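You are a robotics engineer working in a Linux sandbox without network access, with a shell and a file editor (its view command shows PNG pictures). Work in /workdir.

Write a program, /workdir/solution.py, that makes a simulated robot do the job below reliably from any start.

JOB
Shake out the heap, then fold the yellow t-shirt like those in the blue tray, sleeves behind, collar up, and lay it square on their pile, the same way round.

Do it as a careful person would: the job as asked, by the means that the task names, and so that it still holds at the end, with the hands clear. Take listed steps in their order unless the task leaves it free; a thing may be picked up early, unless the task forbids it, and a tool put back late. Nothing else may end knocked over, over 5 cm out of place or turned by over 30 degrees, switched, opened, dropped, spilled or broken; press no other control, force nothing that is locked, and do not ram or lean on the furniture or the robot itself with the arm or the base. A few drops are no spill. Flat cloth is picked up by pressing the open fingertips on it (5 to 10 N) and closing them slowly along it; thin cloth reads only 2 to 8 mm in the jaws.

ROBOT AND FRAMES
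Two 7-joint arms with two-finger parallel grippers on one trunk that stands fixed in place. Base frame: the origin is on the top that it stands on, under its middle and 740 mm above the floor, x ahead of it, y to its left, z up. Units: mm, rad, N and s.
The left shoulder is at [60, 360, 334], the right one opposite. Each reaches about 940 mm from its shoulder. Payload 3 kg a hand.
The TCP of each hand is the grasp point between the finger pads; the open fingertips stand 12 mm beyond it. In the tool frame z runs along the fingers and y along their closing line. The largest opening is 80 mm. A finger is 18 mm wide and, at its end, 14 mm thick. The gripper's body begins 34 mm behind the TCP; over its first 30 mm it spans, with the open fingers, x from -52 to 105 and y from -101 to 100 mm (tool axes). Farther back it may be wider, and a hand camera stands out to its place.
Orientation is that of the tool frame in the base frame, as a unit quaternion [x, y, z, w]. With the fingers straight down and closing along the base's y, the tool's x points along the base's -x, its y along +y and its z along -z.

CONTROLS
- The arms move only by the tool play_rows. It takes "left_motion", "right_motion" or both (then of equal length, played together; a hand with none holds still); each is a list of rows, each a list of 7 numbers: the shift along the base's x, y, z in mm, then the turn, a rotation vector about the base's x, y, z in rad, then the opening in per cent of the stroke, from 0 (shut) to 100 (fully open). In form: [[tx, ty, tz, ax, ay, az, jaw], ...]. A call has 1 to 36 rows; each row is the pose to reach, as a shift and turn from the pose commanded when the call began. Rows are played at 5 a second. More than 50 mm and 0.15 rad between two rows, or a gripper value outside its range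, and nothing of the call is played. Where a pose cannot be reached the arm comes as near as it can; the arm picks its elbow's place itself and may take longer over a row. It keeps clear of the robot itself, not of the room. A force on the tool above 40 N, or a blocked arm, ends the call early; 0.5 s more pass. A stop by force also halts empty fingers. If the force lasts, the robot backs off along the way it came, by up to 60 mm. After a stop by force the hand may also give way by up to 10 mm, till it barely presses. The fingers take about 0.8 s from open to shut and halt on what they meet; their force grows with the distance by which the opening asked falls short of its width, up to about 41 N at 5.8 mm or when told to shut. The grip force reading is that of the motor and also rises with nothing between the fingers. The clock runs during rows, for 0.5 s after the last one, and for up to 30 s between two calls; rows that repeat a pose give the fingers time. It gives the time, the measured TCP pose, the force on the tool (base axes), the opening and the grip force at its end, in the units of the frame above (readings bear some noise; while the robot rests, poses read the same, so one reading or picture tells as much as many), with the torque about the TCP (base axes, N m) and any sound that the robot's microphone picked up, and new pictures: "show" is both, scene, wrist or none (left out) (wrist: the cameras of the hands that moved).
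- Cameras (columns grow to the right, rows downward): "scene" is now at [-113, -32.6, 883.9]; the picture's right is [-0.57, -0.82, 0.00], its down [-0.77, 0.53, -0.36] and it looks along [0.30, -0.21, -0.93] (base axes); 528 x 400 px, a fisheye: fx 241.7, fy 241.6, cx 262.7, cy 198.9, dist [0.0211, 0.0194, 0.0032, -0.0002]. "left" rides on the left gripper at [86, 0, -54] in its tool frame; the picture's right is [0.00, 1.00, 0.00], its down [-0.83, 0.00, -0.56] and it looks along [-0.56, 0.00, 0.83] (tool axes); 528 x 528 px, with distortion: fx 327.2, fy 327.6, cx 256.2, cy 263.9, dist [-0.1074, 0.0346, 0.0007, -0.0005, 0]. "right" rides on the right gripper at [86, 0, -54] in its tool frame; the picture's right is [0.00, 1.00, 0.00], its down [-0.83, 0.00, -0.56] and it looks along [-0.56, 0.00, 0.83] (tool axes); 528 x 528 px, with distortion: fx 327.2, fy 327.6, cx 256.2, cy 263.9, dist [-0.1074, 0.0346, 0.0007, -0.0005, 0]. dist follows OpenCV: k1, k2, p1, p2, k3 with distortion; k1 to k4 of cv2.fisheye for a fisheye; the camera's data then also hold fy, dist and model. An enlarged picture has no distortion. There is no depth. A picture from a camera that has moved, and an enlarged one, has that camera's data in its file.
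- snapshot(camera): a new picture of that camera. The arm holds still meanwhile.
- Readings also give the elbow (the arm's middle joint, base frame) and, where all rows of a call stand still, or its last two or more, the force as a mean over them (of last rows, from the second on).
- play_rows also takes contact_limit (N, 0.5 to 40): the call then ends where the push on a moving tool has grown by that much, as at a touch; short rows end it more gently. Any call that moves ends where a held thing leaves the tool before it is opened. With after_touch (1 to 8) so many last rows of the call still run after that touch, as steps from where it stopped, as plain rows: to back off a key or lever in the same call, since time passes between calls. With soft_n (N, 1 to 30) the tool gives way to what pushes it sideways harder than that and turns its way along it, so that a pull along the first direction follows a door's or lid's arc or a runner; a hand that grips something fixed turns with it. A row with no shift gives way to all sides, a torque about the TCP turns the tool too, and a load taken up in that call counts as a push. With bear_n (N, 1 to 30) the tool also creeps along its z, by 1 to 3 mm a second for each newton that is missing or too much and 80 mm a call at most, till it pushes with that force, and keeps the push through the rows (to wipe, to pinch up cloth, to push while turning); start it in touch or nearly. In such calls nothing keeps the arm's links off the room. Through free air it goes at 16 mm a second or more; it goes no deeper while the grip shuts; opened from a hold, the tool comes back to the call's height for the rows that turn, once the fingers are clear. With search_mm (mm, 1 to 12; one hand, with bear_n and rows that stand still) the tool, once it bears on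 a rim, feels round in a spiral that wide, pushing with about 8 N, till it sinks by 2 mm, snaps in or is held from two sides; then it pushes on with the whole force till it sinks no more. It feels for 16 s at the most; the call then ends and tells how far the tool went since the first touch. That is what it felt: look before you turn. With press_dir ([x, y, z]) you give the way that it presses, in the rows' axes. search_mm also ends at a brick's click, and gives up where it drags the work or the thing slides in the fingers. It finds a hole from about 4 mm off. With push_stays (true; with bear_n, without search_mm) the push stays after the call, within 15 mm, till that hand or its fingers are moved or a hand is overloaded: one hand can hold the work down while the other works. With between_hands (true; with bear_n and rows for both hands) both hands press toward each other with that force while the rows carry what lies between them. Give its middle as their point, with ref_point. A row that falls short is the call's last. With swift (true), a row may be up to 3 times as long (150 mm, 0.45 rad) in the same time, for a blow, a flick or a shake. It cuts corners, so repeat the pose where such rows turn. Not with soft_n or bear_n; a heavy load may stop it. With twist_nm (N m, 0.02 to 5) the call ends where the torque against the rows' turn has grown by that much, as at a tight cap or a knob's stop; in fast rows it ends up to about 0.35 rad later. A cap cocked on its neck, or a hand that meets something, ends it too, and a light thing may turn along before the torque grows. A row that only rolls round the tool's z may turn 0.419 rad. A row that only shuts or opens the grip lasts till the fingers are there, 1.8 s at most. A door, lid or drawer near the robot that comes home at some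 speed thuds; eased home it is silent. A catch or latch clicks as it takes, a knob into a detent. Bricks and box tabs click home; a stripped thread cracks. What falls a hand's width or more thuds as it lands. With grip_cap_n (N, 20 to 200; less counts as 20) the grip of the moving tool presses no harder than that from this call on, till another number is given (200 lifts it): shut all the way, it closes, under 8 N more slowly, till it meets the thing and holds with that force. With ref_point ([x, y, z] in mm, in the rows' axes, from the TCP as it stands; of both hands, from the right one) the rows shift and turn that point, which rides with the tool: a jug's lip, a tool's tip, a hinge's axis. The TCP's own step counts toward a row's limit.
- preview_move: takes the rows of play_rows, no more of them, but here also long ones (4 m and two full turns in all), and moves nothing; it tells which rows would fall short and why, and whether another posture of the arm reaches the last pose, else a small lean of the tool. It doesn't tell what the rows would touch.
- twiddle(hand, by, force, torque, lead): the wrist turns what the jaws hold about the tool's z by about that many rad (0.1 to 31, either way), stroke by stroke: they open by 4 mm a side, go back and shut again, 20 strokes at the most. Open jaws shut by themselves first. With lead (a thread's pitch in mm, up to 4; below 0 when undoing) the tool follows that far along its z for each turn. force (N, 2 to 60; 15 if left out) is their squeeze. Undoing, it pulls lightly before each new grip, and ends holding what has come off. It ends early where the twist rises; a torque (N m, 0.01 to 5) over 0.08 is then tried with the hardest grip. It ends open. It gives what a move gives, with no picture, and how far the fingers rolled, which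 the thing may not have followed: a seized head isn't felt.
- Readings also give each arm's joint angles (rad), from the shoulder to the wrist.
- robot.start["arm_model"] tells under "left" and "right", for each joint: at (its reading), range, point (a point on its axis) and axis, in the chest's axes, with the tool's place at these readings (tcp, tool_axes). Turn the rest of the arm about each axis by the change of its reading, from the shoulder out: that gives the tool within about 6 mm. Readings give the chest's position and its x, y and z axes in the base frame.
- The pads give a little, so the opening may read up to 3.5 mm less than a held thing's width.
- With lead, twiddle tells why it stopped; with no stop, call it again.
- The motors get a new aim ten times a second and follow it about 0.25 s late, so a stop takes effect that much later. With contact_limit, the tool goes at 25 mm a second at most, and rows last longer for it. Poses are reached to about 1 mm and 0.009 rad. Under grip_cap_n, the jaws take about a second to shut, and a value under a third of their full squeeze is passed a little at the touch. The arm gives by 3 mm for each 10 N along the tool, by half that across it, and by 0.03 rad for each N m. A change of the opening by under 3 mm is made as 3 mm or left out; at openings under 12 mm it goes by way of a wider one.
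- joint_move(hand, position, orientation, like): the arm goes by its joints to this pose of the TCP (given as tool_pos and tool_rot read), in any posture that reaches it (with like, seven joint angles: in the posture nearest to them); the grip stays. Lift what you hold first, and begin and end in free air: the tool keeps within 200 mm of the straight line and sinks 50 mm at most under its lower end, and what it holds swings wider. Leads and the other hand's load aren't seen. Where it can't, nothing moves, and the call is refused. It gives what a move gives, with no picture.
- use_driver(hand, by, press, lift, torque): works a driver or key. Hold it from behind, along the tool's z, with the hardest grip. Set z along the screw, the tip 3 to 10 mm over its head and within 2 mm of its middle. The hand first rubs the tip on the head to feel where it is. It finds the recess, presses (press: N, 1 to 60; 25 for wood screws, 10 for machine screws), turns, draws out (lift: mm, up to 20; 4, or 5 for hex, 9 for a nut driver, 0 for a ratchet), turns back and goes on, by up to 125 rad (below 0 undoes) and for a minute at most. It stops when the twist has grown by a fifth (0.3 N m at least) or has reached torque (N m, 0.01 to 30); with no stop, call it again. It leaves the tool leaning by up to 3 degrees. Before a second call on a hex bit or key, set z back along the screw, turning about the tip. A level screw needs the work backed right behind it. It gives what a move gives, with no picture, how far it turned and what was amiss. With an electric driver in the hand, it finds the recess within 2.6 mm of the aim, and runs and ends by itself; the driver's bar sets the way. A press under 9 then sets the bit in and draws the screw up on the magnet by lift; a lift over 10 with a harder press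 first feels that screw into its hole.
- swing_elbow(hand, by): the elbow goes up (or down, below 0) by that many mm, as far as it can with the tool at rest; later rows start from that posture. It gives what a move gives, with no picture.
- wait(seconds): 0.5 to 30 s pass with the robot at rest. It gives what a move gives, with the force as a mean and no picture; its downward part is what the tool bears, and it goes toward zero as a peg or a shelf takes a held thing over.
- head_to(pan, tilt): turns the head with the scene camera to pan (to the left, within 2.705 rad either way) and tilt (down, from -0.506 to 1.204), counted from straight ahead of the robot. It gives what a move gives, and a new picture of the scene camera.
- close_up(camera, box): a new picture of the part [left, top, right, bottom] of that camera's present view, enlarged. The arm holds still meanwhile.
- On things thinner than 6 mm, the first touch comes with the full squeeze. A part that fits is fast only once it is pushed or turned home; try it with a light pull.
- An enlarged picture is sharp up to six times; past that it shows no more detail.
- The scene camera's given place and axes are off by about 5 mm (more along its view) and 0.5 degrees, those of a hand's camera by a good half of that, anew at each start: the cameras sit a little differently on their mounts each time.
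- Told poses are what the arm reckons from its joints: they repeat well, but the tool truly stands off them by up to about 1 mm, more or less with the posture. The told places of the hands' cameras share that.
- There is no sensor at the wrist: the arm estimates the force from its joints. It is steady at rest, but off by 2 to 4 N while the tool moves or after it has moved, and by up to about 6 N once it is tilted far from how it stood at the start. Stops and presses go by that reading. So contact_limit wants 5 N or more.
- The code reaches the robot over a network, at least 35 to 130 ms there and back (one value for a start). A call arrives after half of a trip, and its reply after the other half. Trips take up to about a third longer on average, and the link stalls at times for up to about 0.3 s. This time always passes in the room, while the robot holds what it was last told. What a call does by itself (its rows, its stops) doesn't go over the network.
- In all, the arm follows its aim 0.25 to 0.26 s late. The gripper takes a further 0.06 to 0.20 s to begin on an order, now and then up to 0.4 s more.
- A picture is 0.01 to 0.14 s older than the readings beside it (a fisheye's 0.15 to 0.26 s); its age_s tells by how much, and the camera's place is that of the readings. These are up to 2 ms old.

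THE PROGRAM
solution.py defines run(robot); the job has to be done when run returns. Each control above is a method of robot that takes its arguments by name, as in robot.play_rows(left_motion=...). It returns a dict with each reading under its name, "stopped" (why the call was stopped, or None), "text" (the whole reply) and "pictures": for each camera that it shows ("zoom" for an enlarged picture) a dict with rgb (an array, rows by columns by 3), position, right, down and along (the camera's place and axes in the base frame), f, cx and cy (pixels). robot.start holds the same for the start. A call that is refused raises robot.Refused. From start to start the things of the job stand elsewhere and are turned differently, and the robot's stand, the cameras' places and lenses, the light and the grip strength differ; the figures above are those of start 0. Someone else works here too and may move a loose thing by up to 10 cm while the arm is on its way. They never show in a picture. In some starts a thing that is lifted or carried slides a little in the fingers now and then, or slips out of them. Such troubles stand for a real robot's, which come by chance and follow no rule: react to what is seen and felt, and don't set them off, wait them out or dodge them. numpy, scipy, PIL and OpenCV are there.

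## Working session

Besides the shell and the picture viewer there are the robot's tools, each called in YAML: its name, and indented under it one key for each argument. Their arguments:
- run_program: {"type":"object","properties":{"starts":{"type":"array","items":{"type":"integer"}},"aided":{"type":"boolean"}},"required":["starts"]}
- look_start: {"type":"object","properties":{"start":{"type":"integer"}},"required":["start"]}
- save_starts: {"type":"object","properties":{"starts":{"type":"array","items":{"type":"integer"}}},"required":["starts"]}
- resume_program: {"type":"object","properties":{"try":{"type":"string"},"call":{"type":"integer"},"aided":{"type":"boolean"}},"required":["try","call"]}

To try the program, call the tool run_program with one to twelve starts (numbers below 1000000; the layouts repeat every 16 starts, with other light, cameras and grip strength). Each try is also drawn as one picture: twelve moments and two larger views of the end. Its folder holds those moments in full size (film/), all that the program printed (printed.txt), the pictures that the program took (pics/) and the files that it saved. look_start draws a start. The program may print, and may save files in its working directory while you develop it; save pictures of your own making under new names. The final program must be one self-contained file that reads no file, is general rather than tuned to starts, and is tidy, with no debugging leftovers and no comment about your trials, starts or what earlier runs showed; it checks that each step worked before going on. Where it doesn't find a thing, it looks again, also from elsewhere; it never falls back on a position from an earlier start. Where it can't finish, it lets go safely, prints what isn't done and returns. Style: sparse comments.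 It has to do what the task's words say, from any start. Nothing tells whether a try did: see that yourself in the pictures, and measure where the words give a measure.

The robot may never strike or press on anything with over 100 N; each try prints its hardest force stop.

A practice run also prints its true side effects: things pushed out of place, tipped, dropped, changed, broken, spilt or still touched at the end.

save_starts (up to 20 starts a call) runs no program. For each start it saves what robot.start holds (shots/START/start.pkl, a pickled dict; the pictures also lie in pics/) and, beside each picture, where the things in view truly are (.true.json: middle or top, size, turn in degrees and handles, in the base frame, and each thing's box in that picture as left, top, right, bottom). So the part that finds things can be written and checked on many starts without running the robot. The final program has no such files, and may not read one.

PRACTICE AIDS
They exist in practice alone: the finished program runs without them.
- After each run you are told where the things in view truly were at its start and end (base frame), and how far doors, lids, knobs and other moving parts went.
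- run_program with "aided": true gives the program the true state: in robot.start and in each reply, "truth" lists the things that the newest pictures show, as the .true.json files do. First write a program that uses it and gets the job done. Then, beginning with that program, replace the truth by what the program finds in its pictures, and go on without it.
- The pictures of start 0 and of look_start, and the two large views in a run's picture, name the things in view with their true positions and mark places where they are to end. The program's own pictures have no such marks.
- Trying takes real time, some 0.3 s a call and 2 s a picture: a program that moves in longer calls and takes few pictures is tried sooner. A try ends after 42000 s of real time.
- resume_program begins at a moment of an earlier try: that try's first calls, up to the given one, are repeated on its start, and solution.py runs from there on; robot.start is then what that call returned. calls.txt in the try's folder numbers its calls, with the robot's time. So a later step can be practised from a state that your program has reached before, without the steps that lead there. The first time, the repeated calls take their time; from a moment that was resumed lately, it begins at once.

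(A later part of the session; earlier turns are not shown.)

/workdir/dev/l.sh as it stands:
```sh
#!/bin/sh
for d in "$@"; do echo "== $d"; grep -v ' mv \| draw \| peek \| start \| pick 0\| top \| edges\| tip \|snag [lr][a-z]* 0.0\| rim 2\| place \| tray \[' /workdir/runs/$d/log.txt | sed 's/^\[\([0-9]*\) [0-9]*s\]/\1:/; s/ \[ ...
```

```bash
cd /workdir; cat src/a_see.py
```

```text
"""Shake out the yellow t-shirt, fold it and lay it on the pile in the blue tray."""
import re
from contextlib import suppress
from functools import partial
from itertools import permutations, product

import cv2
import numpy as np
from scipy.ndimage import binary_fill_holes, gaussian_filter1d, maximum_filter1d
from scipy.spatial import cKDTree
from scipy.spatial.transform import Rotation

HANDS = ("left", "right")
OTHER = {"left": "right", "right": "left"}
SIDE = {"left": 1.0, "right": -1.0}
SHOULDER = {"left": np.array([60.0, 360.0]), "right": np.array([60.0, -360.0])}
POST = np.array([30.0, 0.0])
UP = np.array([0.0, 0.0, 1.0])

# Half of the flat shirt's outline: across from the middle, and along from the collar's top.
HALF_SHIRT = np.array([(0, -6), (40, -5), (52, 0), (62, -10), (136, -41), (197, -69), (250, -105),
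                       (202, -188), (161, -180), (161, -426), (0, -426)], float)
SHIRT_LENGTH = 426.0
RIM = 12.0
SEAM = 90.0  # the top is trusted only up to this far short of the tray's middle


class Setback(Exception):
    """A step did not work; the job is taken up again from what is seen."""


def vec(*parts):
    return np.hstack(parts).astype(float)


def unit(v):
    return v / (np.linalg.norm(v, axis=-1, keepdims=True) + 1e-9)


def heading(v):
    return np.degrees(np.arctan2(v[..., 1], v[..., 0]))


def direction(degrees):
    a = np.radians(degrees)
    return np.stack([np.cos(a), np.sin(a)], -1)


def left_of(v):
    return np.stack([-v[..., 1], v[..., 0]], -1)


def wrap(degrees):
    return (degrees + 180) % 360 - 180


def resample(polygon, step):
    """Evenly spaced points of a closed outline, anticlockwise, with their outward normals."""
    if np.sum(left_of(polygon) * np.roll(polygon, -1, 0)) < 0:
        polygon = polygon[::-1]
    closed = np.vstack([polygon, polygon[:1]])
    run = np.r_[0, np.cumsum(np.linalg.norm(np.diff(closed, axis=0), axis=1))]
    at = np.linspace(0, run[-1], max(8, int(run[-1] / step)), endpoint=False)
    points = np.stack([np.interp(at, run, closed[:, k]) for k in (0, 1)], 1)
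    smooth = gaussian_filter1d(points, 5 / step, axis=0, mode="wrap")
    return points, -left_of(unit(np.roll(smooth, -1, 0) - np.roll(smooth, 1, 0)))


class Frame:
    """A place on the table with a collar direction; arrays give many frames at once."""

    def __init__(self, origin, angle):
        self.origin, self.angle = np.asarray(origin, float), angle
        self.along = direction(angle)
        self.across = -left_of(self.along)

    def __getitem__(self, index):
        return Frame(self.origin[index], self.angle[index])

    def world(self, u, v):
        return self.origin + u * self.across + v * self.along

    def local(self, points):
        offset = points - self.origin
        return np.stack([np.sum(offset * self.across, -1), np.sum(offset * self.along, -1)], -1)

    def gap(self, points, size):
        """How far points lie outside a rectangle of that size round the origin; inside, below zero."""
        beyond = np.abs(self.local(points)) - np.divide(size, 2)
        return np.linalg.norm(np.maximum(beyond, 0), axis=-1) + np.minimum(beyond.max(-1), 0)

    def towards(self, other, share):
        return Frame(self.origin + share * (other.origin - self.origin), self.angle + share * wrap(other.angle - self.angle))

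    def carried(self, frame, to):
        """Where a frame ends that rides along as this one moves to another."""
        return Frame(to.world(*self.local(frame.origin)), frame.angle + to.angle - self.angle)


def project(picture, points):
    """Pixels of base-frame points; those that the camera cannot see come out negative."""
    axes = np.array([picture["right"], picture["down"], picture["along"]], float)
    x, y, z = np.moveaxis((points - np.asarray(picture["position"], float)) @ axes.T, -1, 0)
    k = picture.get("dist")
    if picture.get("model") == "fisheye":
        r = np.hypot(x, y) + 1e-9
        t = np.arctan2(r, z)
        scale = t * (1 + t**2 * (k[0] + t**2 * (k[1] + t**2 * (k[2] + t**2 * k[3])))) / r
        u, v, seen = x * scale, y * scale, t < 1.15
    else:
        u, v = x / np.maximum(z, 1.0), y / np.maximum(z, 1.0)
        r2 = np.minimum(u * u + v * v, 3.0)
        seen = (z > 1) & (r2 < 2.2)
        if k is not None and len(k):
            radial = 1 + r2 * (k[0] + r2 * (k[1] + r2 * k[4]))
            u, v = (u * radial + 2 * k[2] * u * v + k[3] * (r2 + 2 * u * u),
                    v * radial + k[2] * (r2 + 2 * v * v) + 2 * k[3] * u * v)
    pixels = np.stack([u * picture["f"] + picture["cx"], v * picture.get("fy", picture["f"]) + picture["cy"]], -1)
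    pixels[~seen] = -1e4
    return pixels


class View:
    """A picture redrawn to scale on a plane, with the colours that matter picked out."""

    def __init__(self, picture, origin, axes, low, high, res):
        self.picture, self.origin, self.axes = picture, np.asarray(origin, float), np.asarray(axes, float)
        self.low, self.res = np.asarray(low, float), res
        grid = np.stack(np.meshgrid(*(np.arange(a, b, res) for a, b in zip(low, high))), -1)
        pixels = project(picture, self.origin + grid @ self.axes).astype(np.float32)
        rows, columns = picture["rgb"].shape[:2]
        self.seen = np.all((pixels >= 0) & (pixels <= [columns - 1, picture.get("last_row", rows - 1)]), -1)
        smooth = cv2.GaussianBlur(np.asarray(picture["rgb"], np.float32), (0, 0), 0.8)
        self.rgb = cv2.remap(smooth, pixels[..., 0], pixels[..., 1], cv2.INTER_LINEAR) + 4
        r, g, b = np.moveaxis(self.rgb, -1, 0)
        self.yellow = self.seen & (b < 0.585 * g) & (r > 0.93 * g) & (r < 1.6 * g) & (g > 22)
        self.blue = self.seen & (b > 1.35 * r) & (g > 1.3 * r)
        self.red = self.seen & (r > 1.9 * g) & (r > 45)
        self.navy = self.seen & (b > 1.17 * g) & (g < 1.3 * r) & (b > r)

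    @classmethod
    def level(cls, picture, centre, half, z=3.0, res=2.0):
        return cls(picture, z * UP, np.eye(3)[:2], np.subtract(centre, half), np.add(centre, half), res)

    @classmethod
    def upright(cls, picture, foot, sideways, half, bottom, top, res=2.0):
        return cls(picture, vec(foot[:2], 0), [vec(sideways, 0), UP], (-half, bottom), (half, top), res)

    def points(self, mask):
        return self.low + self.res * np.argwhere(mask)[:, ::-1]

    def grid(self):
        return self.points(np.ones_like(self.seen)).reshape(*self.seen.shape, 2)

    def blobs(self, mask, least, bridge=6.0):
        """Connected parts of a mask with at least that area, holes filled, largest first."""
        size = 2 * int(round(bridge / self.res / 2)) + 1
        mask = cv2.morphologyEx(mask.astype(np.uint8), cv2.MORPH_OPEN, np.ones((2, 2), np.uint8))
        mask = cv2.morphologyEx(mask, cv2.MORPH_CLOSE, cv2.getStructuringElement(cv2.MORPH_ELLIPSE, (size, size)))
        _, labels, stats, _ = cv2.connectedComponentsWithStats(mask)
        areas = stats[1:, cv2.CC_STAT_AREA] * self.res**2
        return [Blob(self, binary_fill_holes(labels == k + 1)) for k in np.argsort(-areas) if areas[k] >= least]

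    def cloths(self, least=5000, within=True):
        near = cv2.dilate(self.yellow.astype(np.uint8), np.ones((int(50 / self.res),) * 2, np.uint8)) > 0
        return self.blobs((self.yellow | (self.red | self.navy) & near) & within, least)


class Blob:
    def __init__(self, view, mask):
        self.view, self.mask = view, mask
        self.points = view.points(mask)
        self.centre = self.points.mean(0)
        self.area = len(self.points) * view.res**2
        contour = max(cv2.findContours(mask.astype(np.uint8), cv2.RETR_EXTERNAL, cv2.CHAIN_APPROX_NONE)[0], key=len)
        self.outline, self.normals = resample(view.low + view.res * contour[:, 0].astype(float), 3.0)
        rim = cv2.dilate(mask.astype(np.uint8), np.ones((5, 5), np.uint8)) > 0
        self.whole = view.seen[rim].all() and not (rim[[0, -1]].any() or rim[:, [0, -1]].any())
        self.motif = view.points(mask & (view.red | view.navy))
        self.shows_motif = len(self.motif) * view.res**2 > 150

    def holds(self, points):
        column, row = np.moveaxis(np.round((points - self.view.low) / self.view.res).astype(int), -1, 0)
        rows, columns = self.mask.shape
        return self.mask[row.clip(0, rows - 1), column.clip(0, columns - 1)]

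    def hull(self):
        """The dark body of the motif, told from the cloth round it under any light."""
        _, g, b = np.moveaxis(self.view.rgb, -1, 0)
        parts = self.view.blobs((self.depth() > 6) & (b > 0.97 * g) & (g < 0.8 * np.median(g[self.mask])) & ~self.view.red, 300)
        return parts[0] if parts else None

    def porthole(self):
        """The middle of the pale spot in the motif, or of all the motif where there is none."""
        _, g, b = np.moveaxis(self.view.rgb, -1, 0)
        hull, size = self.hull(), int(16 / self.view.res)
        near = hull is not None and cv2.dilate(hull.mask.astype(np.uint8), np.ones((size, size), np.uint8)) > 0
        pale = self.view.blobs(near & (self.depth() > 15) & (b > 0.72 * g) & (g > np.median(g[self.mask])), 40)
        return pale[0].centre if pale else self.motif.mean(0)

    def motif_heading(self):
        """Which way the motif points: along its length, to the end with the pale spot."""
        hull = self.hull()
        points = hull.points if hull else self.motif
        axis = np.linalg.eigh(np.cov(points.T))[1][:, 1]
        return heading(axis * np.sign(axis @ (self.porthole() - self.motif.mean(0)) + 1e-9))

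    def depth(self):
        return cv2.distanceTransform(self.mask.astype(np.uint8), cv2.DIST_L2, 5) * self.view.res

    def lifted(self, points, z):
        """Where points of the view lie if they are truly at that height."""
        eye = np.asarray(self.view.picture["position"], float)
        return eye[:2] + (points - eye[:2]) * (eye[2] - z) / (eye[2] - self.view.origin[2])

    def spot_near(self, point, inset):
        """The spot nearest to a point that lies that far inside."""
        depth = self.depth()
        spots = self.view.points(depth >= min(inset, depth.max()))
        return spots[np.argmin(np.linalg.norm(spots - point, axis=1))]

    def edge_from(self, spot, outward):
        line = spot + np.arange(0.0, 300)[:, None] * outward
        return line[np.argmin(self.holds(line))]

    def box(self, collar=None):
        return rectangle(self.outline, collar)


def rectangle(points, collar=None):
    """Frame and size (across, along) of the tightest rectangle, headed most nearly that way."""
    centre, size, angle = cv2.minAreaRect(points.astype(np.float32))
    if collar is None:
        collar = angle if size[0] > size[1] else angle + 90
    turns = int(round(wrap(collar - angle) / 90))
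    return Frame(centre, angle + 90 * turns), np.array(size if turns % 2 else size[::-1])


def straight_edges(blob):
    """Pairs of corners with a fairly straight border between them, as (unlikeness to the hem, corner, corner)."""
    outline, n = blob.outline, len(blob.outline)
    bend = wrap(heading(np.roll(outline, -10, 0) - outline) - heading(outline - np.roll(outline, 10, 0)))
    corners = np.flatnonzero((bend > 42) & (bend == maximum_filter1d(bend, 15, mode="wrap")))
    edges = []
    for a, b in permutations(corners, 2):
        chord = outline[b] - outline[a]
        length, inward = np.linalg.norm(chord), left_of(unit(chord))
        off = (outline[a] - outline[np.arange(a, b + n * (b < a)) % n]) @ inward
        if 200 < length < 390 and off.max() < 45 and off.min() > -75:
            sides = [unit(outline[(k + 40 * way) % n] - outline[(k + 5 * way) % n]) @ inward for k, way in ((a, -1), (b, 1))]
            skew = np.degrees(np.arccos(np.clip(sides, -1, 1)))
            cost = ((length - 308) / 30)**2 + (off.max() / 14)**2 + (off.min() / 30)**2
            cost += np.sum(np.minimum((skew / 22)**2, 2) + np.maximum(70 - bend[[a, b]], 0) / 12)
            edges.append((cost, outline[a], outline[b]))
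    return sorted(edges, key=lambda edge: edge[0])


SHIRT, SHIRT_NORMALS = resample(np.vstack([HALF_SHIRT, HALF_SHIRT[-2:0:-1] * [-1, 1]]), 9.0)
# How much it matters for the folding that the cloth reaches each point of the outline.
SHIRT_WEIGHTS = np.select([np.abs(SHIRT[:, 0]) < 100, np.abs(SHIRT[:, 0]) > 166, SHIRT[:, 1] > -200, SHIRT[:, 1] < -385],
                          [np.where(SHIRT[:, 1] > -200, 1.0, 0.7), 0.0, 0.45, 0.4], 0.8)
YOKE = (np.abs(SHIRT[:, 0]) < 165) & (SHIRT[:, 1] > -80)


class ShirtFit:
    """The flat shirt's outline, slid from the best of some guessed frames onto the borders of a blob."""

    def __init__(self, blob, guesses, weights=0.25 + SHIRT_WEIGHTS, sigmas=(24, 18, 14, 12, 10, 9, 8, 8)):
        self.blob = blob
        outline, tree = blob.outline, cKDTree(blob.outline)
        origin, angle = np.array([g.origin for g in guesses]), np.array([g.angle for g in guesses])
        for sigma in sigmas:
            frames = Frame(origin[:, None], angle[:, None])
            points = frames.world(SHIRT[:, :1], SHIRT[:, 1:])
            facing = frames.world(SHIRT_NORMALS[:, :1], SHIRT_NORMALS[:, 1:]) - frames.origin
            distance, nearest = tree.query(points)
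            normal = blob.normals[nearest]
            close = np.exp(-0.5 * (distance / sigma)**2) * (np.sum(facing * normal, -1) > 0.6)
            lever = np.sum(left_of(points - frames.origin) * normal, -1) / 200
            rows = np.concatenate([normal, lever[..., None]], -1)
            miss = np.sum((outline[nearest] - points) * normal, -1)
            system = np.einsum("sp,spi,spj->sij", close * weights, rows, rows) + 0.3 * np.eye(3)
            step = np.linalg.solve(system, np.einsum("sp,spi->si", close * weights * miss, rows)[..., None])[..., 0]
            origin, angle = origin + step[:, :2], angle + np.degrees(step[:, 2] / 200)
        best = np.argmax(close @ weights)
        self.frame = Frame(origin[best], angle[best])
        self.outline = self.frame.local(outline)
        self.match, self.yoke_match = close[best] @ weights / weights.sum(), close[best, YOKE].mean()
        self.shortfalls = distance[best] * ~blob.holds(points[best]) * SHIRT_WEIGHTS
        self.sleeves = min(np.max(side * self.outline[:, 0]) for side in (1, -1))

    @classmethod
    def whole(cls, blob, edges):
        box, _ = blob.box()
        middles = [Frame(box.origin, box.angle + turn) for turn in range(0, 360, 90)]
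        hems = [Frame((a + b) / 2, heading(b - a) + 90) for _, a, b in edges[:3]]
        return cls(blob, [Frame(f.world(0, SHIRT_LENGTH * (0.5 if f in middles else 1)), f.angle) for f in middles + hems])

    @classmethod
    def yoke(cls, blob):
        """The fit of collar and shoulders alone, tried all round the blob."""
        angles = heading(np.roll(blob.outline, -35, 0) - np.roll(blob.outline, 35, 0)) - 90
        guesses = [Frame(point + 6 * direction(angle), angle) for point, angle in zip(blob.outline[::5], angles[::5])]
        return cls(blob, guesses, np.where(YOKE, 1.0, 0.3) * (SHIRT[:, 1] > -230), (16, 12, 10, 8, 7, 6, 5, 5))

    def edge_near(self, u, v):
        return self.blob.outline[np.argmin(np.linalg.norm(self.outline - [u, v], axis=1))]


class Table:
    """The free part of the top: inside its edges, clear of the tray and of the robot's own feet."""

    def __init__(self, view, pile):
        self.pile, self.edges = pile, []
        towards = pile.across * np.sign(pile.across @ (pile.origin - POST))
        grid = view.grid()
        logs = np.log(cv2.GaussianBlur(view.rgb, (0, 0), 0.8))
        tone = np.dstack([logs[..., 0] - logs[..., 1], logs[..., 2] - logs[..., 1], 0.35 * logs[..., 1]])
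        things = cv2.dilate((view.yellow | view.blue | ~view.seen).astype(np.uint8), np.ones((9, 9), np.uint8)) > 0
        sample = ~things & (np.abs(grid[..., 0] - 290) < 140) & (np.abs(grid[..., 1]) < 170)
        wood = ~things & (np.linalg.norm(tone[..., :2] - np.median(tone[sample][:, :2], 0), axis=-1) < 0.1)
        wood &= (grid[..., 0] > 140) & ((grid - pile.origin) @ towards < -SEAM)
        layers = np.dstack([tone, wood]).astype(np.float32)
        for contrast in (0.05, 0.035, 0.025):
            for angle in () if self.edges else (pile.angle, pile.angle + 180):
                self.find_edge(view, layers, angle, contrast)
        if self.edges:
            towards = left_of(self.edges[0][0]) * np.sign(left_of(self.edges[0][0]) @ towards)
        self.edges.append((towards, towards @ pile.origin - SEAM))

    def find_edge(self, view, layers, angle, contrast):
        """Add the nearest long, sharp, straight border of the wood that faces about that way."""
        offsets, run = np.arange(330.0, 850, 4), np.arange(-800.0, 800, 8)
        angles = angle + np.arange(-7, 7.1, 1)
        counts, shares = [], []
        for outward in direction(angles):
            where = (offsets[:, None, None] * outward + run[:, None] * left_of(outward) - view.low) / view.res
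            band = cv2.remap(layers, *np.moveaxis(where.astype(np.float32), -1, 0), cv2.INTER_LINEAR)
            inner, outer = np.roll(band, 2, 0), np.roll(band, -2, 0)
            wood = np.roll(band[..., 3], 4, 0) > 0.9
            sharp = wood & (np.linalg.norm((inner - outer)[..., :3], axis=-1) > contrast)
            counts.append(sharp.sum(1))
            shares.append(sharp.sum(1) / (wood.sum(1) + 8))
        score = np.array(counts) * (np.array(shares) > 0.55)
        score[:, :4] = score[:, -2:] = 0
        found = np.flatnonzero(score.max(0) >= 22)
        if len(found):
            near = score[:, found[0]:found[0] + 10]
            turn, offset = np.unravel_index(np.argmax(near), near.shape)
            self.edges.append((direction(angles[turn]), offsets[found[0] + offset]))

    def inside(self, points):
        return np.min([offset - points @ outward for outward, offset in self.edges], 0)

    @staticmethod
    def from_robot(points):
        gaps = [np.linalg.norm(points - foot, axis=-1) - 105 for foot in SHOULDER.values()]
        return np.min(gaps + [np.linalg.norm(points - POST, axis=-1) - 65, points[..., 0] - 40], 0)

    def room(self, points):
        """How far points lie inside the free part."""
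        return np.min([self.inside(points), self.from_robot(points), self.from_pile(points) - 20], 0)

    def roomiest(self, hand):
        spots = np.mgrid[280:560:20, -240:241:20].reshape(2, -1).T.astype(float)
        near = np.abs(np.linalg.norm(spots - SHOULDER[hand], axis=1) - 500)
        return spots[np.argmax(np.minimum(self.room(spots), 220) - 0.3 * near - 0.2 * np.abs(spots[:, 1]))]

    def from_pile(self, points):
        return np.maximum(self.pile.gap(points, (200, 240)), 0)


def find_piles(view):
    """Yellow cloth with a blue rim round it, the best rimmed first."""
    near_blue = cv2.dilate(view.blue.astype(np.uint8), np.ones((int(44 / view.res),) * 2, np.uint8))
    rim = Blob(view, near_blue > 0) if near_blue.any() else None
    piles = []
    for part in view.blobs(view.blue, 1200, bridge=44):
        centre, size, angle = cv2.minAreaRect(part.points.astype(np.float32))
        inside = np.all(np.abs(Frame(centre, angle + 90).local(view.grid())) < np.array(size) / 2 + 20, -1)
        piles += [(rim.holds(cloth.outline).mean(), cloth) for cloth in view.cloths(12000, inside)[:1]]
    return [cloth for rimmed, cloth in sorted(piles, key=lambda p: -p[0] * p[1].area) if rimmed > 0.25]


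def find_tray(pile, collar):
    """Frame and size of the tray under a pile."""
    view = View.level(pile.view.picture, pile.centre, (240, 240), RIM, 1.0)
    parts = view.blobs(view.blue, 300)
    if not parts:
        raise Setback("the tray's rim was not made out")
    return rectangle(np.vstack([part.outline for part in parts]), collar)


def collar_frame(blob):
    """Frame and size of a folded shirt that lies face up: its motif is at the end away from the collar."""
    frame, size = blob.box()
    if blob.shows_motif and frame.local(blob.motif)[:, 1].mean() > 0:
        frame = Frame(frame.origin, frame.angle + 180)
    return frame, size
```

```bash
cd /workdir; for s in 65 69 70 71 72 77 78 67; do echo "== $s"; grep -a 'FINAL\|final height\| parcel \| strip \|home off\| pile \|SETBACK\|REJECT' runs/025_start$s/log.txt | grep -v ' draw \| peek ' | sed 's/ piles .*//; s/ \[([0-9]*, -*[0-9]*, [0-9]*,.*//' | cut -c1-230; done
```

```text
== 65
[8 11s] pile [ 474. -507.] 48 [184. 225.] 0 ('err', array([-6., -1.]), 1.0)
[83 119s] strip [191. 444.] 0.92
[94 138s] pile [ 474. -507.] 48 [184. 225.] -1 ('err', array([-6., -0.]), 1.2)
[97 143s] parcel [201. 228.] 0.9 [  6. -24.] at [ 362. -137.] -128 2948
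[113 170s] pile [ 474. -508.] 47 [184. 224.] 1 ('err', array([-6., -1.]), 0.1)
[116 173s] parcel [202. 224.] 0.9 [  1. -27.] at [468.  55.] -145 2760
[125 190s] pile [ 490. -218.] -162 [184. 224.] -1 ('err', array([-1.,  4.]), 0.9)
[127 192s] parcel [203. 223.] 0.9 [  0. -27.] at [468.  55.] -145 2708
[143 222s] home off [-180.  224.] 149.9
[152 237s] home off [-6. -5.] 0.5
[156 240s] final height None TRUE centre [-10.  -9.] corners [[-106, -99], [75, -105], [94, 93], [-110, 91]] neck [-13.  97.] top 78.0
== 69
[7 10s] pile [808. 388.] 137 [182. 223.] -1 ('err', array([-1., -5.]), 0.6)
[74 108s] strip [183. 440.] 0.95
[83 127s] pile [809. 388.] 135 [182. 222.] 1 ('err', array([-0., -6.]), -0.9)
[85 129s] parcel [192. 228.] 0.91 [ -2. -27.] at [351. 133.] 129 2812
[94 142s] pile [625. 265.] 149 [184. 223.] 0 ('err', array([4., 1.]), -0.5)
[97 147s] parcel [191. 227.] 0.9 [ -2. -26.] at [346. 138.] 129 2792
[114 180s] home off [-218.   42.] 13.1
[124 193s] home off [-4. -1.] 0.8
[128 196s] final height 71.81904079404455 TRUE centre [  2. -20.] corners [[-87, -108], [90, -113], [87, 92], [-91, 86]] neck [ 7. 92.] top 82.0
[128 196s] FINAL middle [ 1. -6.] grown [20. 13.] off [-1.  3.] skew -3 hull 3345.75 2716.0
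== 70
[8 11s] pile [827. 363.] 139 [182. 224.] -1 ('err', array([2., 2.]), 0.9)
[94 145s] strip [183. 435.] 0.91
[107 169s] pile [827. 363.] 138 [183. 222.] -1 ('err', array([2., 2.]), 0.1)
[111 175s] parcel [187. 223.] 0.89 [ 12. -27.] at [339.  75.] 142 1916
[121 191s] pile [629. 225.] 152 [182. 223.] -1 ('err', array([-3., -7.]), 0.4)
[124 195s] parcel [188. 224.] 0.89 [ 13. -27.] at [339.  74.] 142 1932
[141 229s] home off [-237.   49.] 13.9
[151 243s] home off [4. 5.] 0.6
[155 246s] final height 64.19198924287328 TRUE centre [ -8. -14.] corners [[-95, -105], [74, -112], [97, 81], [-82, 90]] neck [12. 86.] top 82.0
[155 246s] FINAL middle [ 1. -7.] grown [20.  7.] off [-9. -2.] skew -6 hull 3199.5 2724.0
== 71
[8 10s] pile [492. 752.] -180 [183. 222.] 0 ('err', array([-1., -3.]), -1.0)
[93 140s] strip [187. 447.] 0.95
[104 162s] pile [491. 752.] -179 [182. 223.] -1 ('err', array([-1., -2.]), 0.1)
[107 166s] parcel [195. 218.] 0.94 [ -1. -46.] at [344.  44.] 150 1960
[116 183s] pile [573. 255.] 166 [183. 223.] -1 ('err', array([-1., -1.]), 0.4)
[119 188s] parcel [195. 217.] 0.94 [ -1. -46.] at [345.  43.] 150 1948
[137 218s] home off [-497.  -87.] -14.9
[147 235s] home off [-3.  2.] 0.9
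[151 237s] final height None TRUE centre [ -6. -12.] corners [[-91, -104], [92, -100], [83, 107], [-110, 99]] neck [-19. 102.] top 78.0
== 72
[7 7s] pile [ 421. -423.] 49 [183. 225.] -1 ('err', array([-0.,  2.]), 0.3)
[111 162s] strip [193. 440.] 0.91
[122 183s] pile [ 421. -424.] 49 [183. 223.] -1 ('err', array([0., 2.]), -0.4)
[125 187s] parcel [191. 229.] 0.89 [ -6. -22.] at [516.  72.] 56 1716
[140 215s] pile [ 421. -424.] 49 [183. 223.] -1 ('err', array([-0.,  2.]), -0.1)
[143 217s] parcel [200. 225.] 0.88 [-12. -24.] at [486. 128.] -32 2168
[154 234s] pile [ 432. -172.] 47 [184. 222.] 0 ('err', array([-1.,  2.]), -0.5)
[157 237s] parcel [200. 225.] 0.88 [-12. -24.] at [486. 128.] -32 2104
[174 273s] home off [-162.  192.] -0.6
[184 291s] home off [1. 4.] -0.1
[188 293s] final height 75.83115921870672 TRUE centre [ -4. -10.] corners [[-97, -100], [74, -99], [82, 101], [-90, 98]] neck [-14. 100.] top 81.0
[188 293s] FINAL middle [4. 5.] grown [30. 14.] off [-1. -3.] skew -4 hull 3168.0 2400.0
== 77
[6 8s] pile [524. 533.] -180 [183. 224.] 0 ('err', array([-2.,  1.]), 1.0)
[14 21s] SETBACK stopped in row 5 (left hand): the arm was blocked (arm near the other arm); the commanded pose is now the measured one
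[107 158s] strip [185. 438.] 0.93
[122 187s] pile [524. 534.] -180 [182. 223.] -1 ('err', array([-1.,  0.]), 1.0)
[125 190s] parcel [189. 213.] 0.93 [ -9. -18.] at [547. -22.] -48 2556
[140 215s] pile [525. 534.] -180 [183. 224.] -1 ('err', array([-1.,  0.]), 1.0)
[143 219s] parcel [193. 221.] 0.91 [ -3. -15.] at [569. -54.] -15 2664
[152 235s] pile [599. 222.] -30 [183. 222.] 0 ('err', array([ 0., -4.]), 0.2)
[154 237s] parcel [194. 222.] 0.91 [ -2. -16.] at [568. -53.] -15 2660
[171 267s] home off [-301.  -83.] 150.6
[181 283s] home off [-5.  6.] 1.2
[185 286s] final height 71.4268784308159 TRUE centre [  6. -14.] corners [[-85, -106], [84, -122], [101, 86], [-93, 89]] neck [ 3. 90.] top 82.0
[185 286s] FINAL middle [ 12. -10.] grown [26. 14.] off [-2. -3.] skew 0 hull 3269.25 2664.0
== 78
[7 11s] pile [420. 645.] -178 [185. 225.] 0 ('err', array([-3.,  1.]), -0.6)
[91 143s] strip [188. 442.] 0.93
[102 165s] pile [420. 645.] -178 [185. 224.] 1 ('err', array([-3.,  1.]), -1.2)
[105 168s] parcel [194. 225.] 0.89 [ -0. -26.] at [339.  43.] 157 2292
[115 186s] pile [547. 287.] 166 [186. 224.] 0 ('err', array([0., 2.]), -0.7)
[118 190s] parcel [193. 226.] 0.89 [ -1. -27.] at [339.  44.] 156 2308
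[134 219s] home off [-363. -116.] -15.5
[144 235s] home off [-5.  4.] 1.2
[148 238s] final height 74.7794846709858 TRUE centre [ -5. -12.] corners [[-99, -104], [78, -110], [89, 89], [-98, 86]] neck [-6. 97.] top 84.0
[148 238s] FINAL middle [-0. -5.] grown [17. 11.] off [-11.   7.] skew -3 hull 3147.75 2500.0
== 67
[7 8s] pile [ 410. -447.] 45 [182. 223.] 2 ('err', array([ 2., -2.]), -1.0)
[36 47s] SETBACK stopped in row 4 (right hand): the held thing left the tool; the commanded pose is now the measured one
[129 188s] strip [180. 438.] 0.91
[144 210s] SETBACK a pose was out of reach
[155 226s] strip [180. 215.] 0.91
[155 226s] REJECTED strip
[227 324s] strip [185. 436.] 0.91
[236 341s] pile [ 409. -446.] 46 [182. 221.] 0 ('err', array([ 1., -2.]), -0.4)
[239 345s] parcel [192. 227.] 0.89 [ -6. -29.] at [355.  95.] 143 2640
[254 371s] pile [ 409. -446.] 46 [182. 221.] 1 ('err', array([ 1., -2.]), -0.4)
[257 373s] parcel [203. 228.] 0.89 [-11. -28.] at [448. 157.] 171 2968
[266 388s] pile [ 451. -147.] 121 [183. 222.] 1 ('err', array([ 2., -3.]), -0.3)
[268 389s] parcel [204. 229.] 0.89 [-12. -27.] at [447. 156.] 172 2948
[285 417s] home off [-178.  238.] 74.9
[296 430s] home off [ 1. -3.] 0.3
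[302 435s] final height 52.03315200135525 TRUE centre [-13.  -4.] corners [[-97, -109], [95, -51], [27, 127], [-102, 109]] neck [-52. 117.] top 80.0
[302 435s] FINAL middle [ -4. -70.] grown [  34. -139.] off [-8. 38.] skew 177 hull 1368.0 2844.0
```

```bash
cd /workdir; cat dev/mont.py; for s in 65 69 70 71 72 77 78 67; do ls runs/025_start$s/ | grep -a 'final' | tr '\n' ' '; echo; done
```

```text
import sys,cv2,numpy as np,glob,os
# mont.py out cols height files...
out,cols,H=sys.argv[1],int(sys.argv[2]),int(sys.argv[3])
ims=[]
for f in sys.argv[4:]:
    im=cv2.imread(f); s=H/im.shape[0]; im=cv2.resize(im,None,fx=s,fy=s,interpolation=cv2.INTER_AREA if s<1 else cv2.INTER_CUBIC)
    cv2.putText(im,os.path.basename(f)[:-4],(4,16),0,0.5,(0,255,0),1); ims.append(im)
W=max(i.shape[1] for i in ims); H=max(i.shape[0] for i in ims)
rows=(len(ims)+cols-1)//cols; M=np.zeros((rows*H,cols*W,3),np.uint8)
for k,i in enumerate(ims): M[k//cols*H:k//cols*H+i.shape[0],k%cols*W:k%cols*W+i.shape[1]]=i
cv2.imwrite(out,M)
d23_final.png d24_final.png 
d19_final.png d20_final.png 
d23_final.png d24_final.png 
d22_final.png d23_final.png 
d29_final.png d30_final.png 
d26_final.png d27_final.png 
d22_final.png d23_final.png 
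d44_final.png d45_final.png 
```

```bash
cd /workdir; python3 dev/mont.py view/m.png 4 400 runs/025_start65/d23_final.png runs/025_start69/d19_final.png runs/025_start70/d23_final.png runs/025_start71/d22_final.png runs/025_start72/d29_final.png runs/025_start77/d26_final.png runs/025_start78/d22_final.png runs/025_start67/d44_final.png; python3 dev/mont.py view/m2.png 4 400 runs/025_start65/d24_final.png runs/025_start69/d20_final.png runs/025_start70/d24_final.png runs/025_start71/d23_final.png runs/025_start72/d30_final.png runs/025_start77/d27_final.png runs/025_start78/d23_final.png runs/025_start67/d45_final.png; ls runs/025_start69 | grep -v '^d[0-9]\|^k[0-9]'
```

```text
calls.txt
film
film.png
log.txt
pics
printed.txt
solution.py
```

View /workdir/view/m.png

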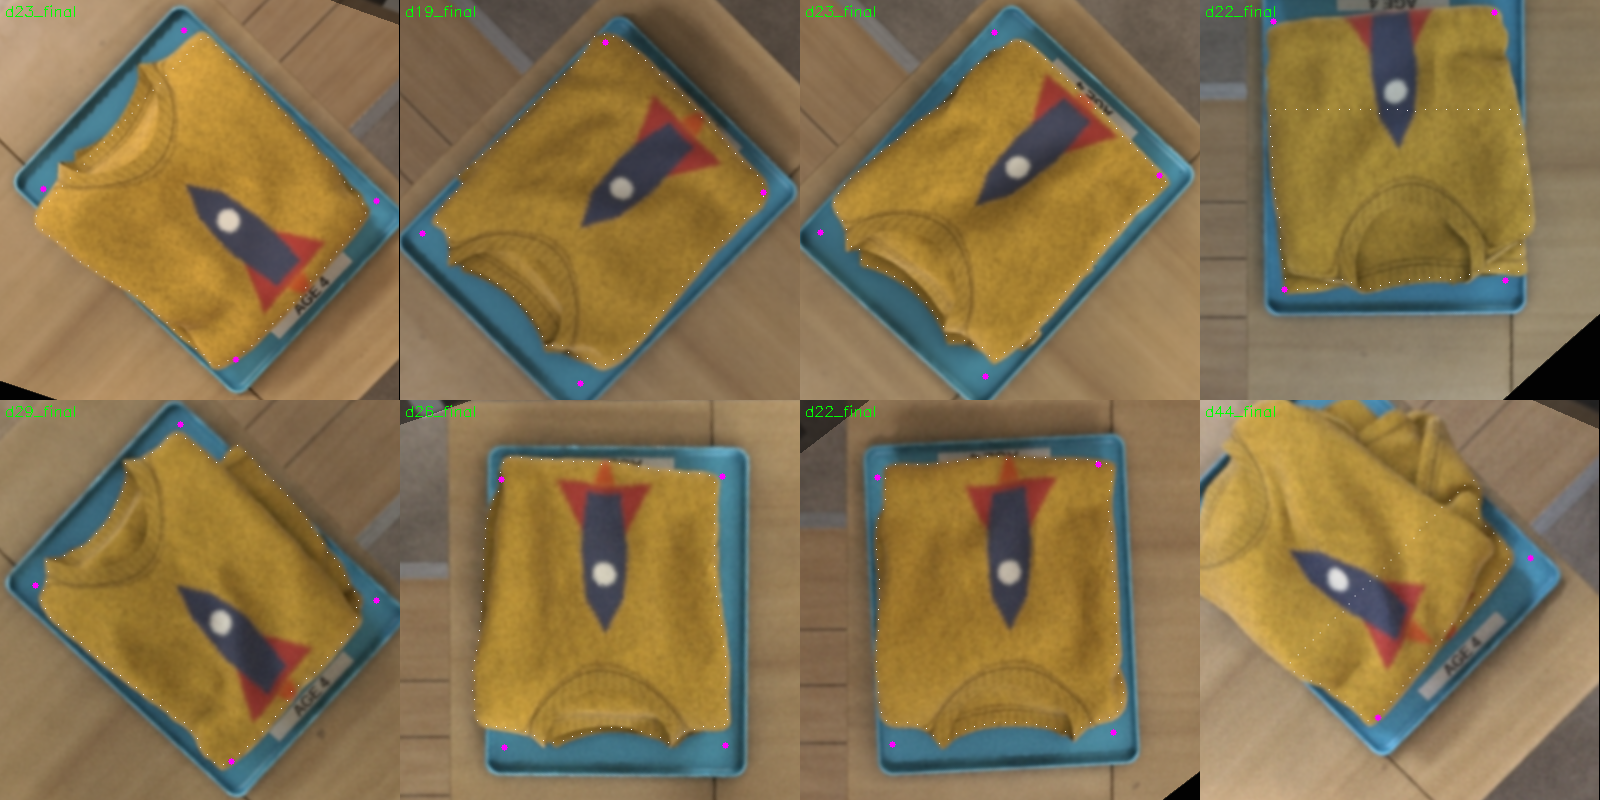

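View /workdir/view/m2.png

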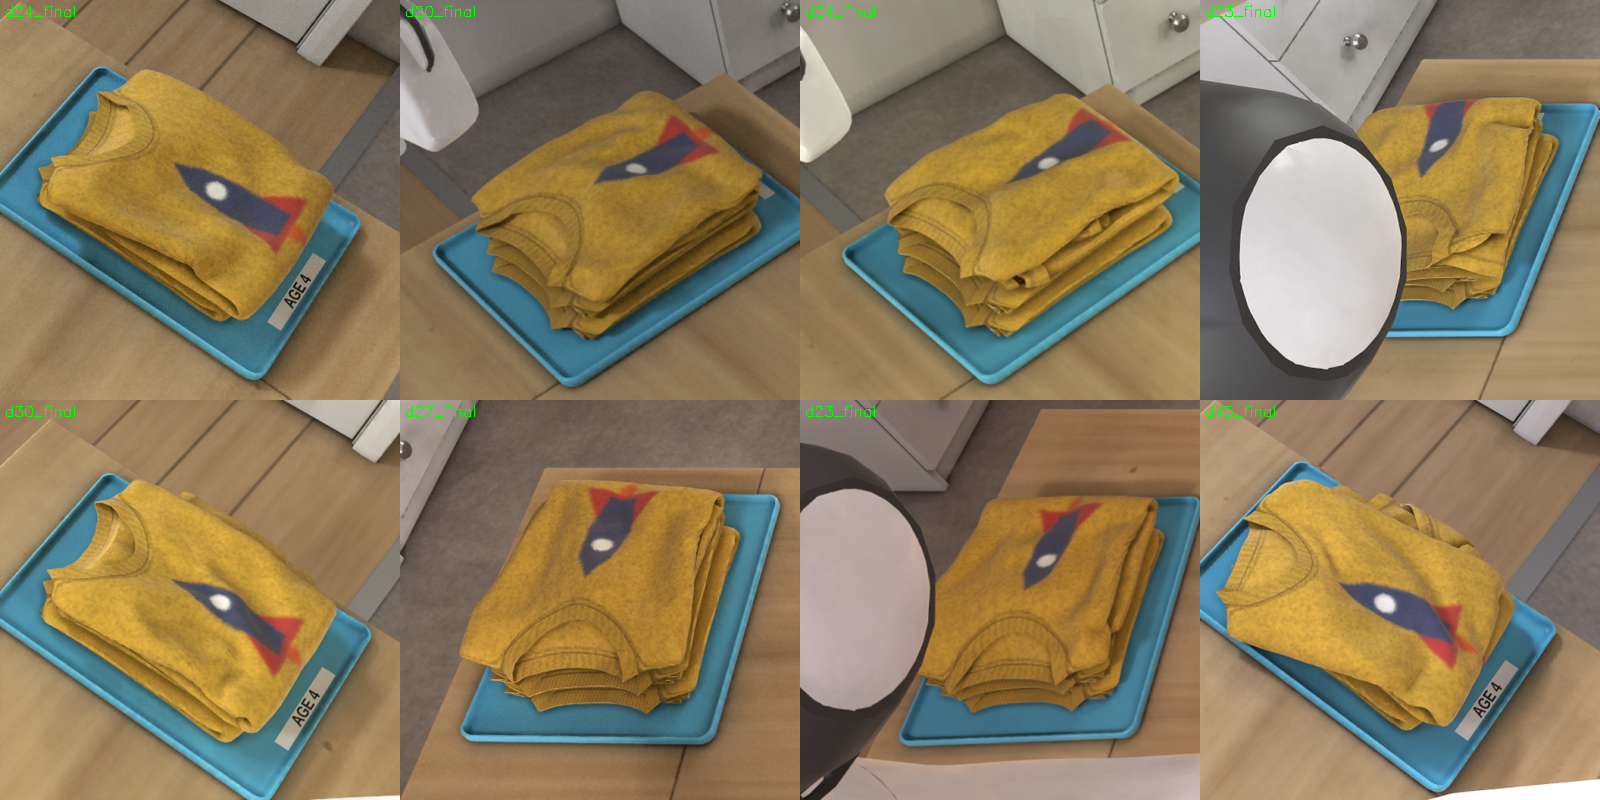

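```bash
cd /workdir; N=200 W=120 dev/l.sh 025_start68 025_start73
```

```text
== 025_start68
8: pile [ 409. -438.] 45 [181. 222.] -1 |13: A 28524 False None yoke 0.36/0.52 []|13: grips []|13: pick NONE of 0|30: length 402|41: A 53076 True None yoke 0.35/0.50 ['7.3/260', '8.9/291']|41: grips ['side 12.7', 'side 13.9', 'side 14.5', 'side 14.6']|43: SB the hands would meet|53: A 51824 True None yoke 0.36/0.50 ['7.8/256', '8.7/288']|53: grips ['side 13.3', 'side 14.0', 'side 14.5', 'side 14.7']|57: gaps [3.2, 4.1]|66: laid side|70: A 119308 False match 0.48 short 49 sleeves 188 yoke 0.62/0.87 ['4.5/268', '7.4/335']|70: grips ['shoulders 0.0', 'hem 7.6', 'side 16.5', 'side 17.2']|74: gaps [2.5, 2.4]|76: face 0|84: laid shoulders|86: A 145824 False match 0.90 short 9 sleeves 240 yoke 0.78/0.76 ['2.4/310', '6.5/323']|86: effort 650|87: effort 23819|91: gaps [3.2, 2.8]|96: half -45.0 -7.0 -2.0 intact 7.0 v -441.0 1.0 [0. 1.] 0|96: effort 660|100: gaps [6.2, 2.9]|104: strip [181. 435.] 0.91|104: profile [(-91, 87), (-88, 88), (-92, 83), (-92, 86), (-90, 87), (-79, 75)] v -436 -1|104: effort 2358|108: gaps [3.5, 0.0]|108: MISSED ['right']|112: gaps [3.5, 3.6]|118: pile [ 409. -438.] 45 [181. 222.] -1 |121: parcel [192. 216.] 0.92 [ -5. -29.] at [349. 111.] 120 2776|121: plans [(11280, (400, 125, -150), (450, -150, 118)), (20679, (350, 100, -75), (450, -150, 28))]|122: PV l (row 21: the arm would meet the robot's body; short by 13.0 mm and 0.0 rad; another posture of the arm reach|122: pick NONE of 1|125: PV l (row 21: the arm would meet the robot's body; short by 8.0 mm and 0.0 rad; another posture of the arm reache|125: pick NONE of 1|125: SB the folded shirt cannot be carried there|132: pile [ 409. -438.] 45 [180. 222.] -1 |137: parcel [191. 216.] 0.92 [ -5. -29.] at [349. 110.]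 120 2736|137: plans [(11280, (400, 125, -150), (450, -150, 118)), (20673, (350, 100, -75), (450, -150, 28))]|141: gaps [7.6, 8.3]|145: l (row 3: the arm would meet the robot's body; short by 9.0 mm and 0.0 rad)|146: l (row 1: the arm would meet the robot's body; short by 32.0 mm and 0.017 rad)|146: SB a pose was out of reach|158: pile [ 409. -438.] 44 [181. 222.] -1 |163: parcel [167. 166.] 0.74 [-43. 11.] at [431. -31.] -154 2180|163: REJECTED parcel|163: A 20404 True None yoke 0.24/0.36 []|163: grips []|163: pick NONE of 0|167: gaps [3.8]|181: length 426|193: A 88812 False None yoke 0.68/0.79 ['7.8/340', '9.9/248']|193: grips ['shoulders 1.5', 'side 15.3', 'side 16.0', 'side 16.9']|194: PV l (row 7: the arm would meet the other arm; short by 52.0 mm and 0.087 rad; another posture of the arm reaches|195: pick 1 of 4|198: gaps [0.0, 4.2]|198: MISSED ['left']|202: gaps [2.7, 4.2]|211: laid side|213: A 119388 True match 0.49 short 40 sleeves 154 yoke 0.41/0.56 ['3.4/266', '6.1/336']|213: grips ['hem 5.6', 'side 15.4', 'side 15.9', 'side 17.7']|217: gaps [2.9, 2.9]|219: face 1152|227: laid hem|230: A 133440 False match 0.67 short 22 sleeves 213 yoke 0.68/0.78 ['2.5/282', '3.5/318']|230: grips ['shoulders 0.4', 'side 10.5', 'side 15.7', 'hem 17.5']|234: gaps [2.9, 2.4]|236: face 0|244: laid shoulders|247: A 141680 False match 0.86 short 8 sleeves 210 yoke 0.72/0.81 ['0.5/297', '6.7/350']|247: effort 687|248: effort 9571|252: gaps [3.1, 3.4]|258: half -6.0 0.0 3.0 intact 8.0 v -436.0 1.0 [-3. 0.] -1|258: effort 655|262: gaps [2.7, 2.4]|266: strip [190. 432.] 0.94|266: profile [(-90, 96), (-89, 97), (-88, 91), (-89, 92), (-90, 93), (-86, 92)] v -435 0|266: effort 3006|270: gaps [3.4, 0.0]|270: MISSED ['right']|274: gaps [3.2, 3.8]|280: pile [ 409. -437.] 45 [180. 222.] -1 |283: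 parcel [189. 208.] 0.93 [ 7. -25.] at [353. 102.] 119 2760|283: plans [(11293, (400, 125, -150), (450, -150, 118)), (20684, (350, 100, -75), (450, -150, 28))]|284: PV l (row 20: the arm would meet the robot's body; short by 28.0 mm and 0.017 rad; another posture of the arm rea|284: pick NONE of 1|287: PV l (row 19: the arm would meet the other arm; short by 7.0 mm and 0.07 rad; another posture of the arm reaches |287: pick NONE of 1|287: SB the folded shirt cannot be carried there|294: pile [ 409. -438.] 45 [180. 222.] -1 |299: parcel [188. 208.] 0.94 [ 8. -25.] at [353. 101.] 119 2708|299: plans [(11281, (400, 125, -150), (450, -150, 118)), (20683, (350, 100, -75), (450, -150, 28))]|300: PV l (row 20: the arm would meet the robot's body; short by 34.0 mm and 0.017 rad; another posture of the arm rea|300: pick NONE of 1|303: PV l (row 19: the arm would meet the other arm; short by 6.0 mm and 0.052 rad; another posture of the arm reaches|303: pick NONE of 1|303: SB the folded shirt cannot be carried there|304: QUIT|
== 025_start73
7: pile [832. 427.] 133 [182. 222.] 0 |11: A 28064 False None yoke 0.35/0.52 []|11: grips []|11: pick NONE of 0|28: length 419|40: A 52324 False None yoke 0.36/0.39 ['2.4/298', '3.7/319']|40: grips ['side 7.7', 'side 7.7', 'side 15.1']|44: gaps [4.4, 3.6]|53: laid side|56: A 134368 False match 0.64 short 29 sleeves 210 yoke 0.64/0.72 ['1.8/306', '5.8/346']|56: grips ['shoulders 1.3', 'hem 4.4', 'side 13.8', 'side 15.6']|60: gaps [3.2, 3.2]|62: face 0|70: laid shoulders|73: A 141264 False match 0.85 short 7 sleeves 220 yoke 0.72/0.81 ['0.2/312', '5.8/296']|73: effort 10114|74: effort 635|78: gaps [0.0, 2.8]|78: MISSED ['left']|82: gaps [3.6, 2.8]|87: half -13.0 -7.0 1.0 intact 7.0 v -432.0 1.0 [ 1. -6.] 0|87: effort 10068|91: gaps [3.2, 3.2]|96: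 strip [181. 434.] 0.95|96: profile [(-92, 83), (-93, 83), (-92, 81), (-92, 85), (-92, 88), (-89, 87)] v -433 0|96: effort 6077|100: gaps [3.2, 2.0]|102: l (row 7: the arm would meet the other arm; short by 10.0 mm and 0.0 rad)|103: l (row 1: the arm would meet the other arm; short by 107.0 mm and 0.297 rad)|103: SB a pose was out of reach|107: l (row 1: the arm would meet the other arm; short by 102.0 mm and 0.052 rad)|109: l (row 2: joint 6, 7 at its end (1 is at the shoulder); short by 68.0 mm and 0.175 rad)|109: SB a pose was out of reach|111: l (row 1: joint 6, 7 at its end (1 is at the shoulder); short by 5.0 mm and 0.14 rad)|113: l (row 1: joint 6, 7 at its end (1 is at the shoulder); short by 53.0 mm and 0.14 rad)|115: l (row 1: joint 6, 7 at its end (1 is at the shoulder); short by 97.0 mm and 0.349 rad)|115: SB a pose was out of reach|117: l (row 1: joint 6, 7 at its end (1 is at the shoulder); short by 4.0 mm and 0.297 rad)|119: l (row 1: joint 6, 7 at its end (1 is at the shoulder); short by 53.0 mm and 0.297 rad)|120: REFUSED play_rows row 1 steps farther than a row can; nothing moved|120: SB play_rows was refused: row 1 steps farther than a row can; nothing moved|122: l (row 1: joint 6, 7 at its end (1 is at the shoulder); short by 5.0 mm and 0.262 rad)|124: l (row 1: joint 6, 7 at its end (1 is at the shoulder); short by 53.0 mm and 0.262 rad)|126: l (row 1: joint 6, 7 at its end (1 is at the shoulder); short by 96.0 mm and 0.436 rad)|126: SB a pose was out of reach|127: QUIT|
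```

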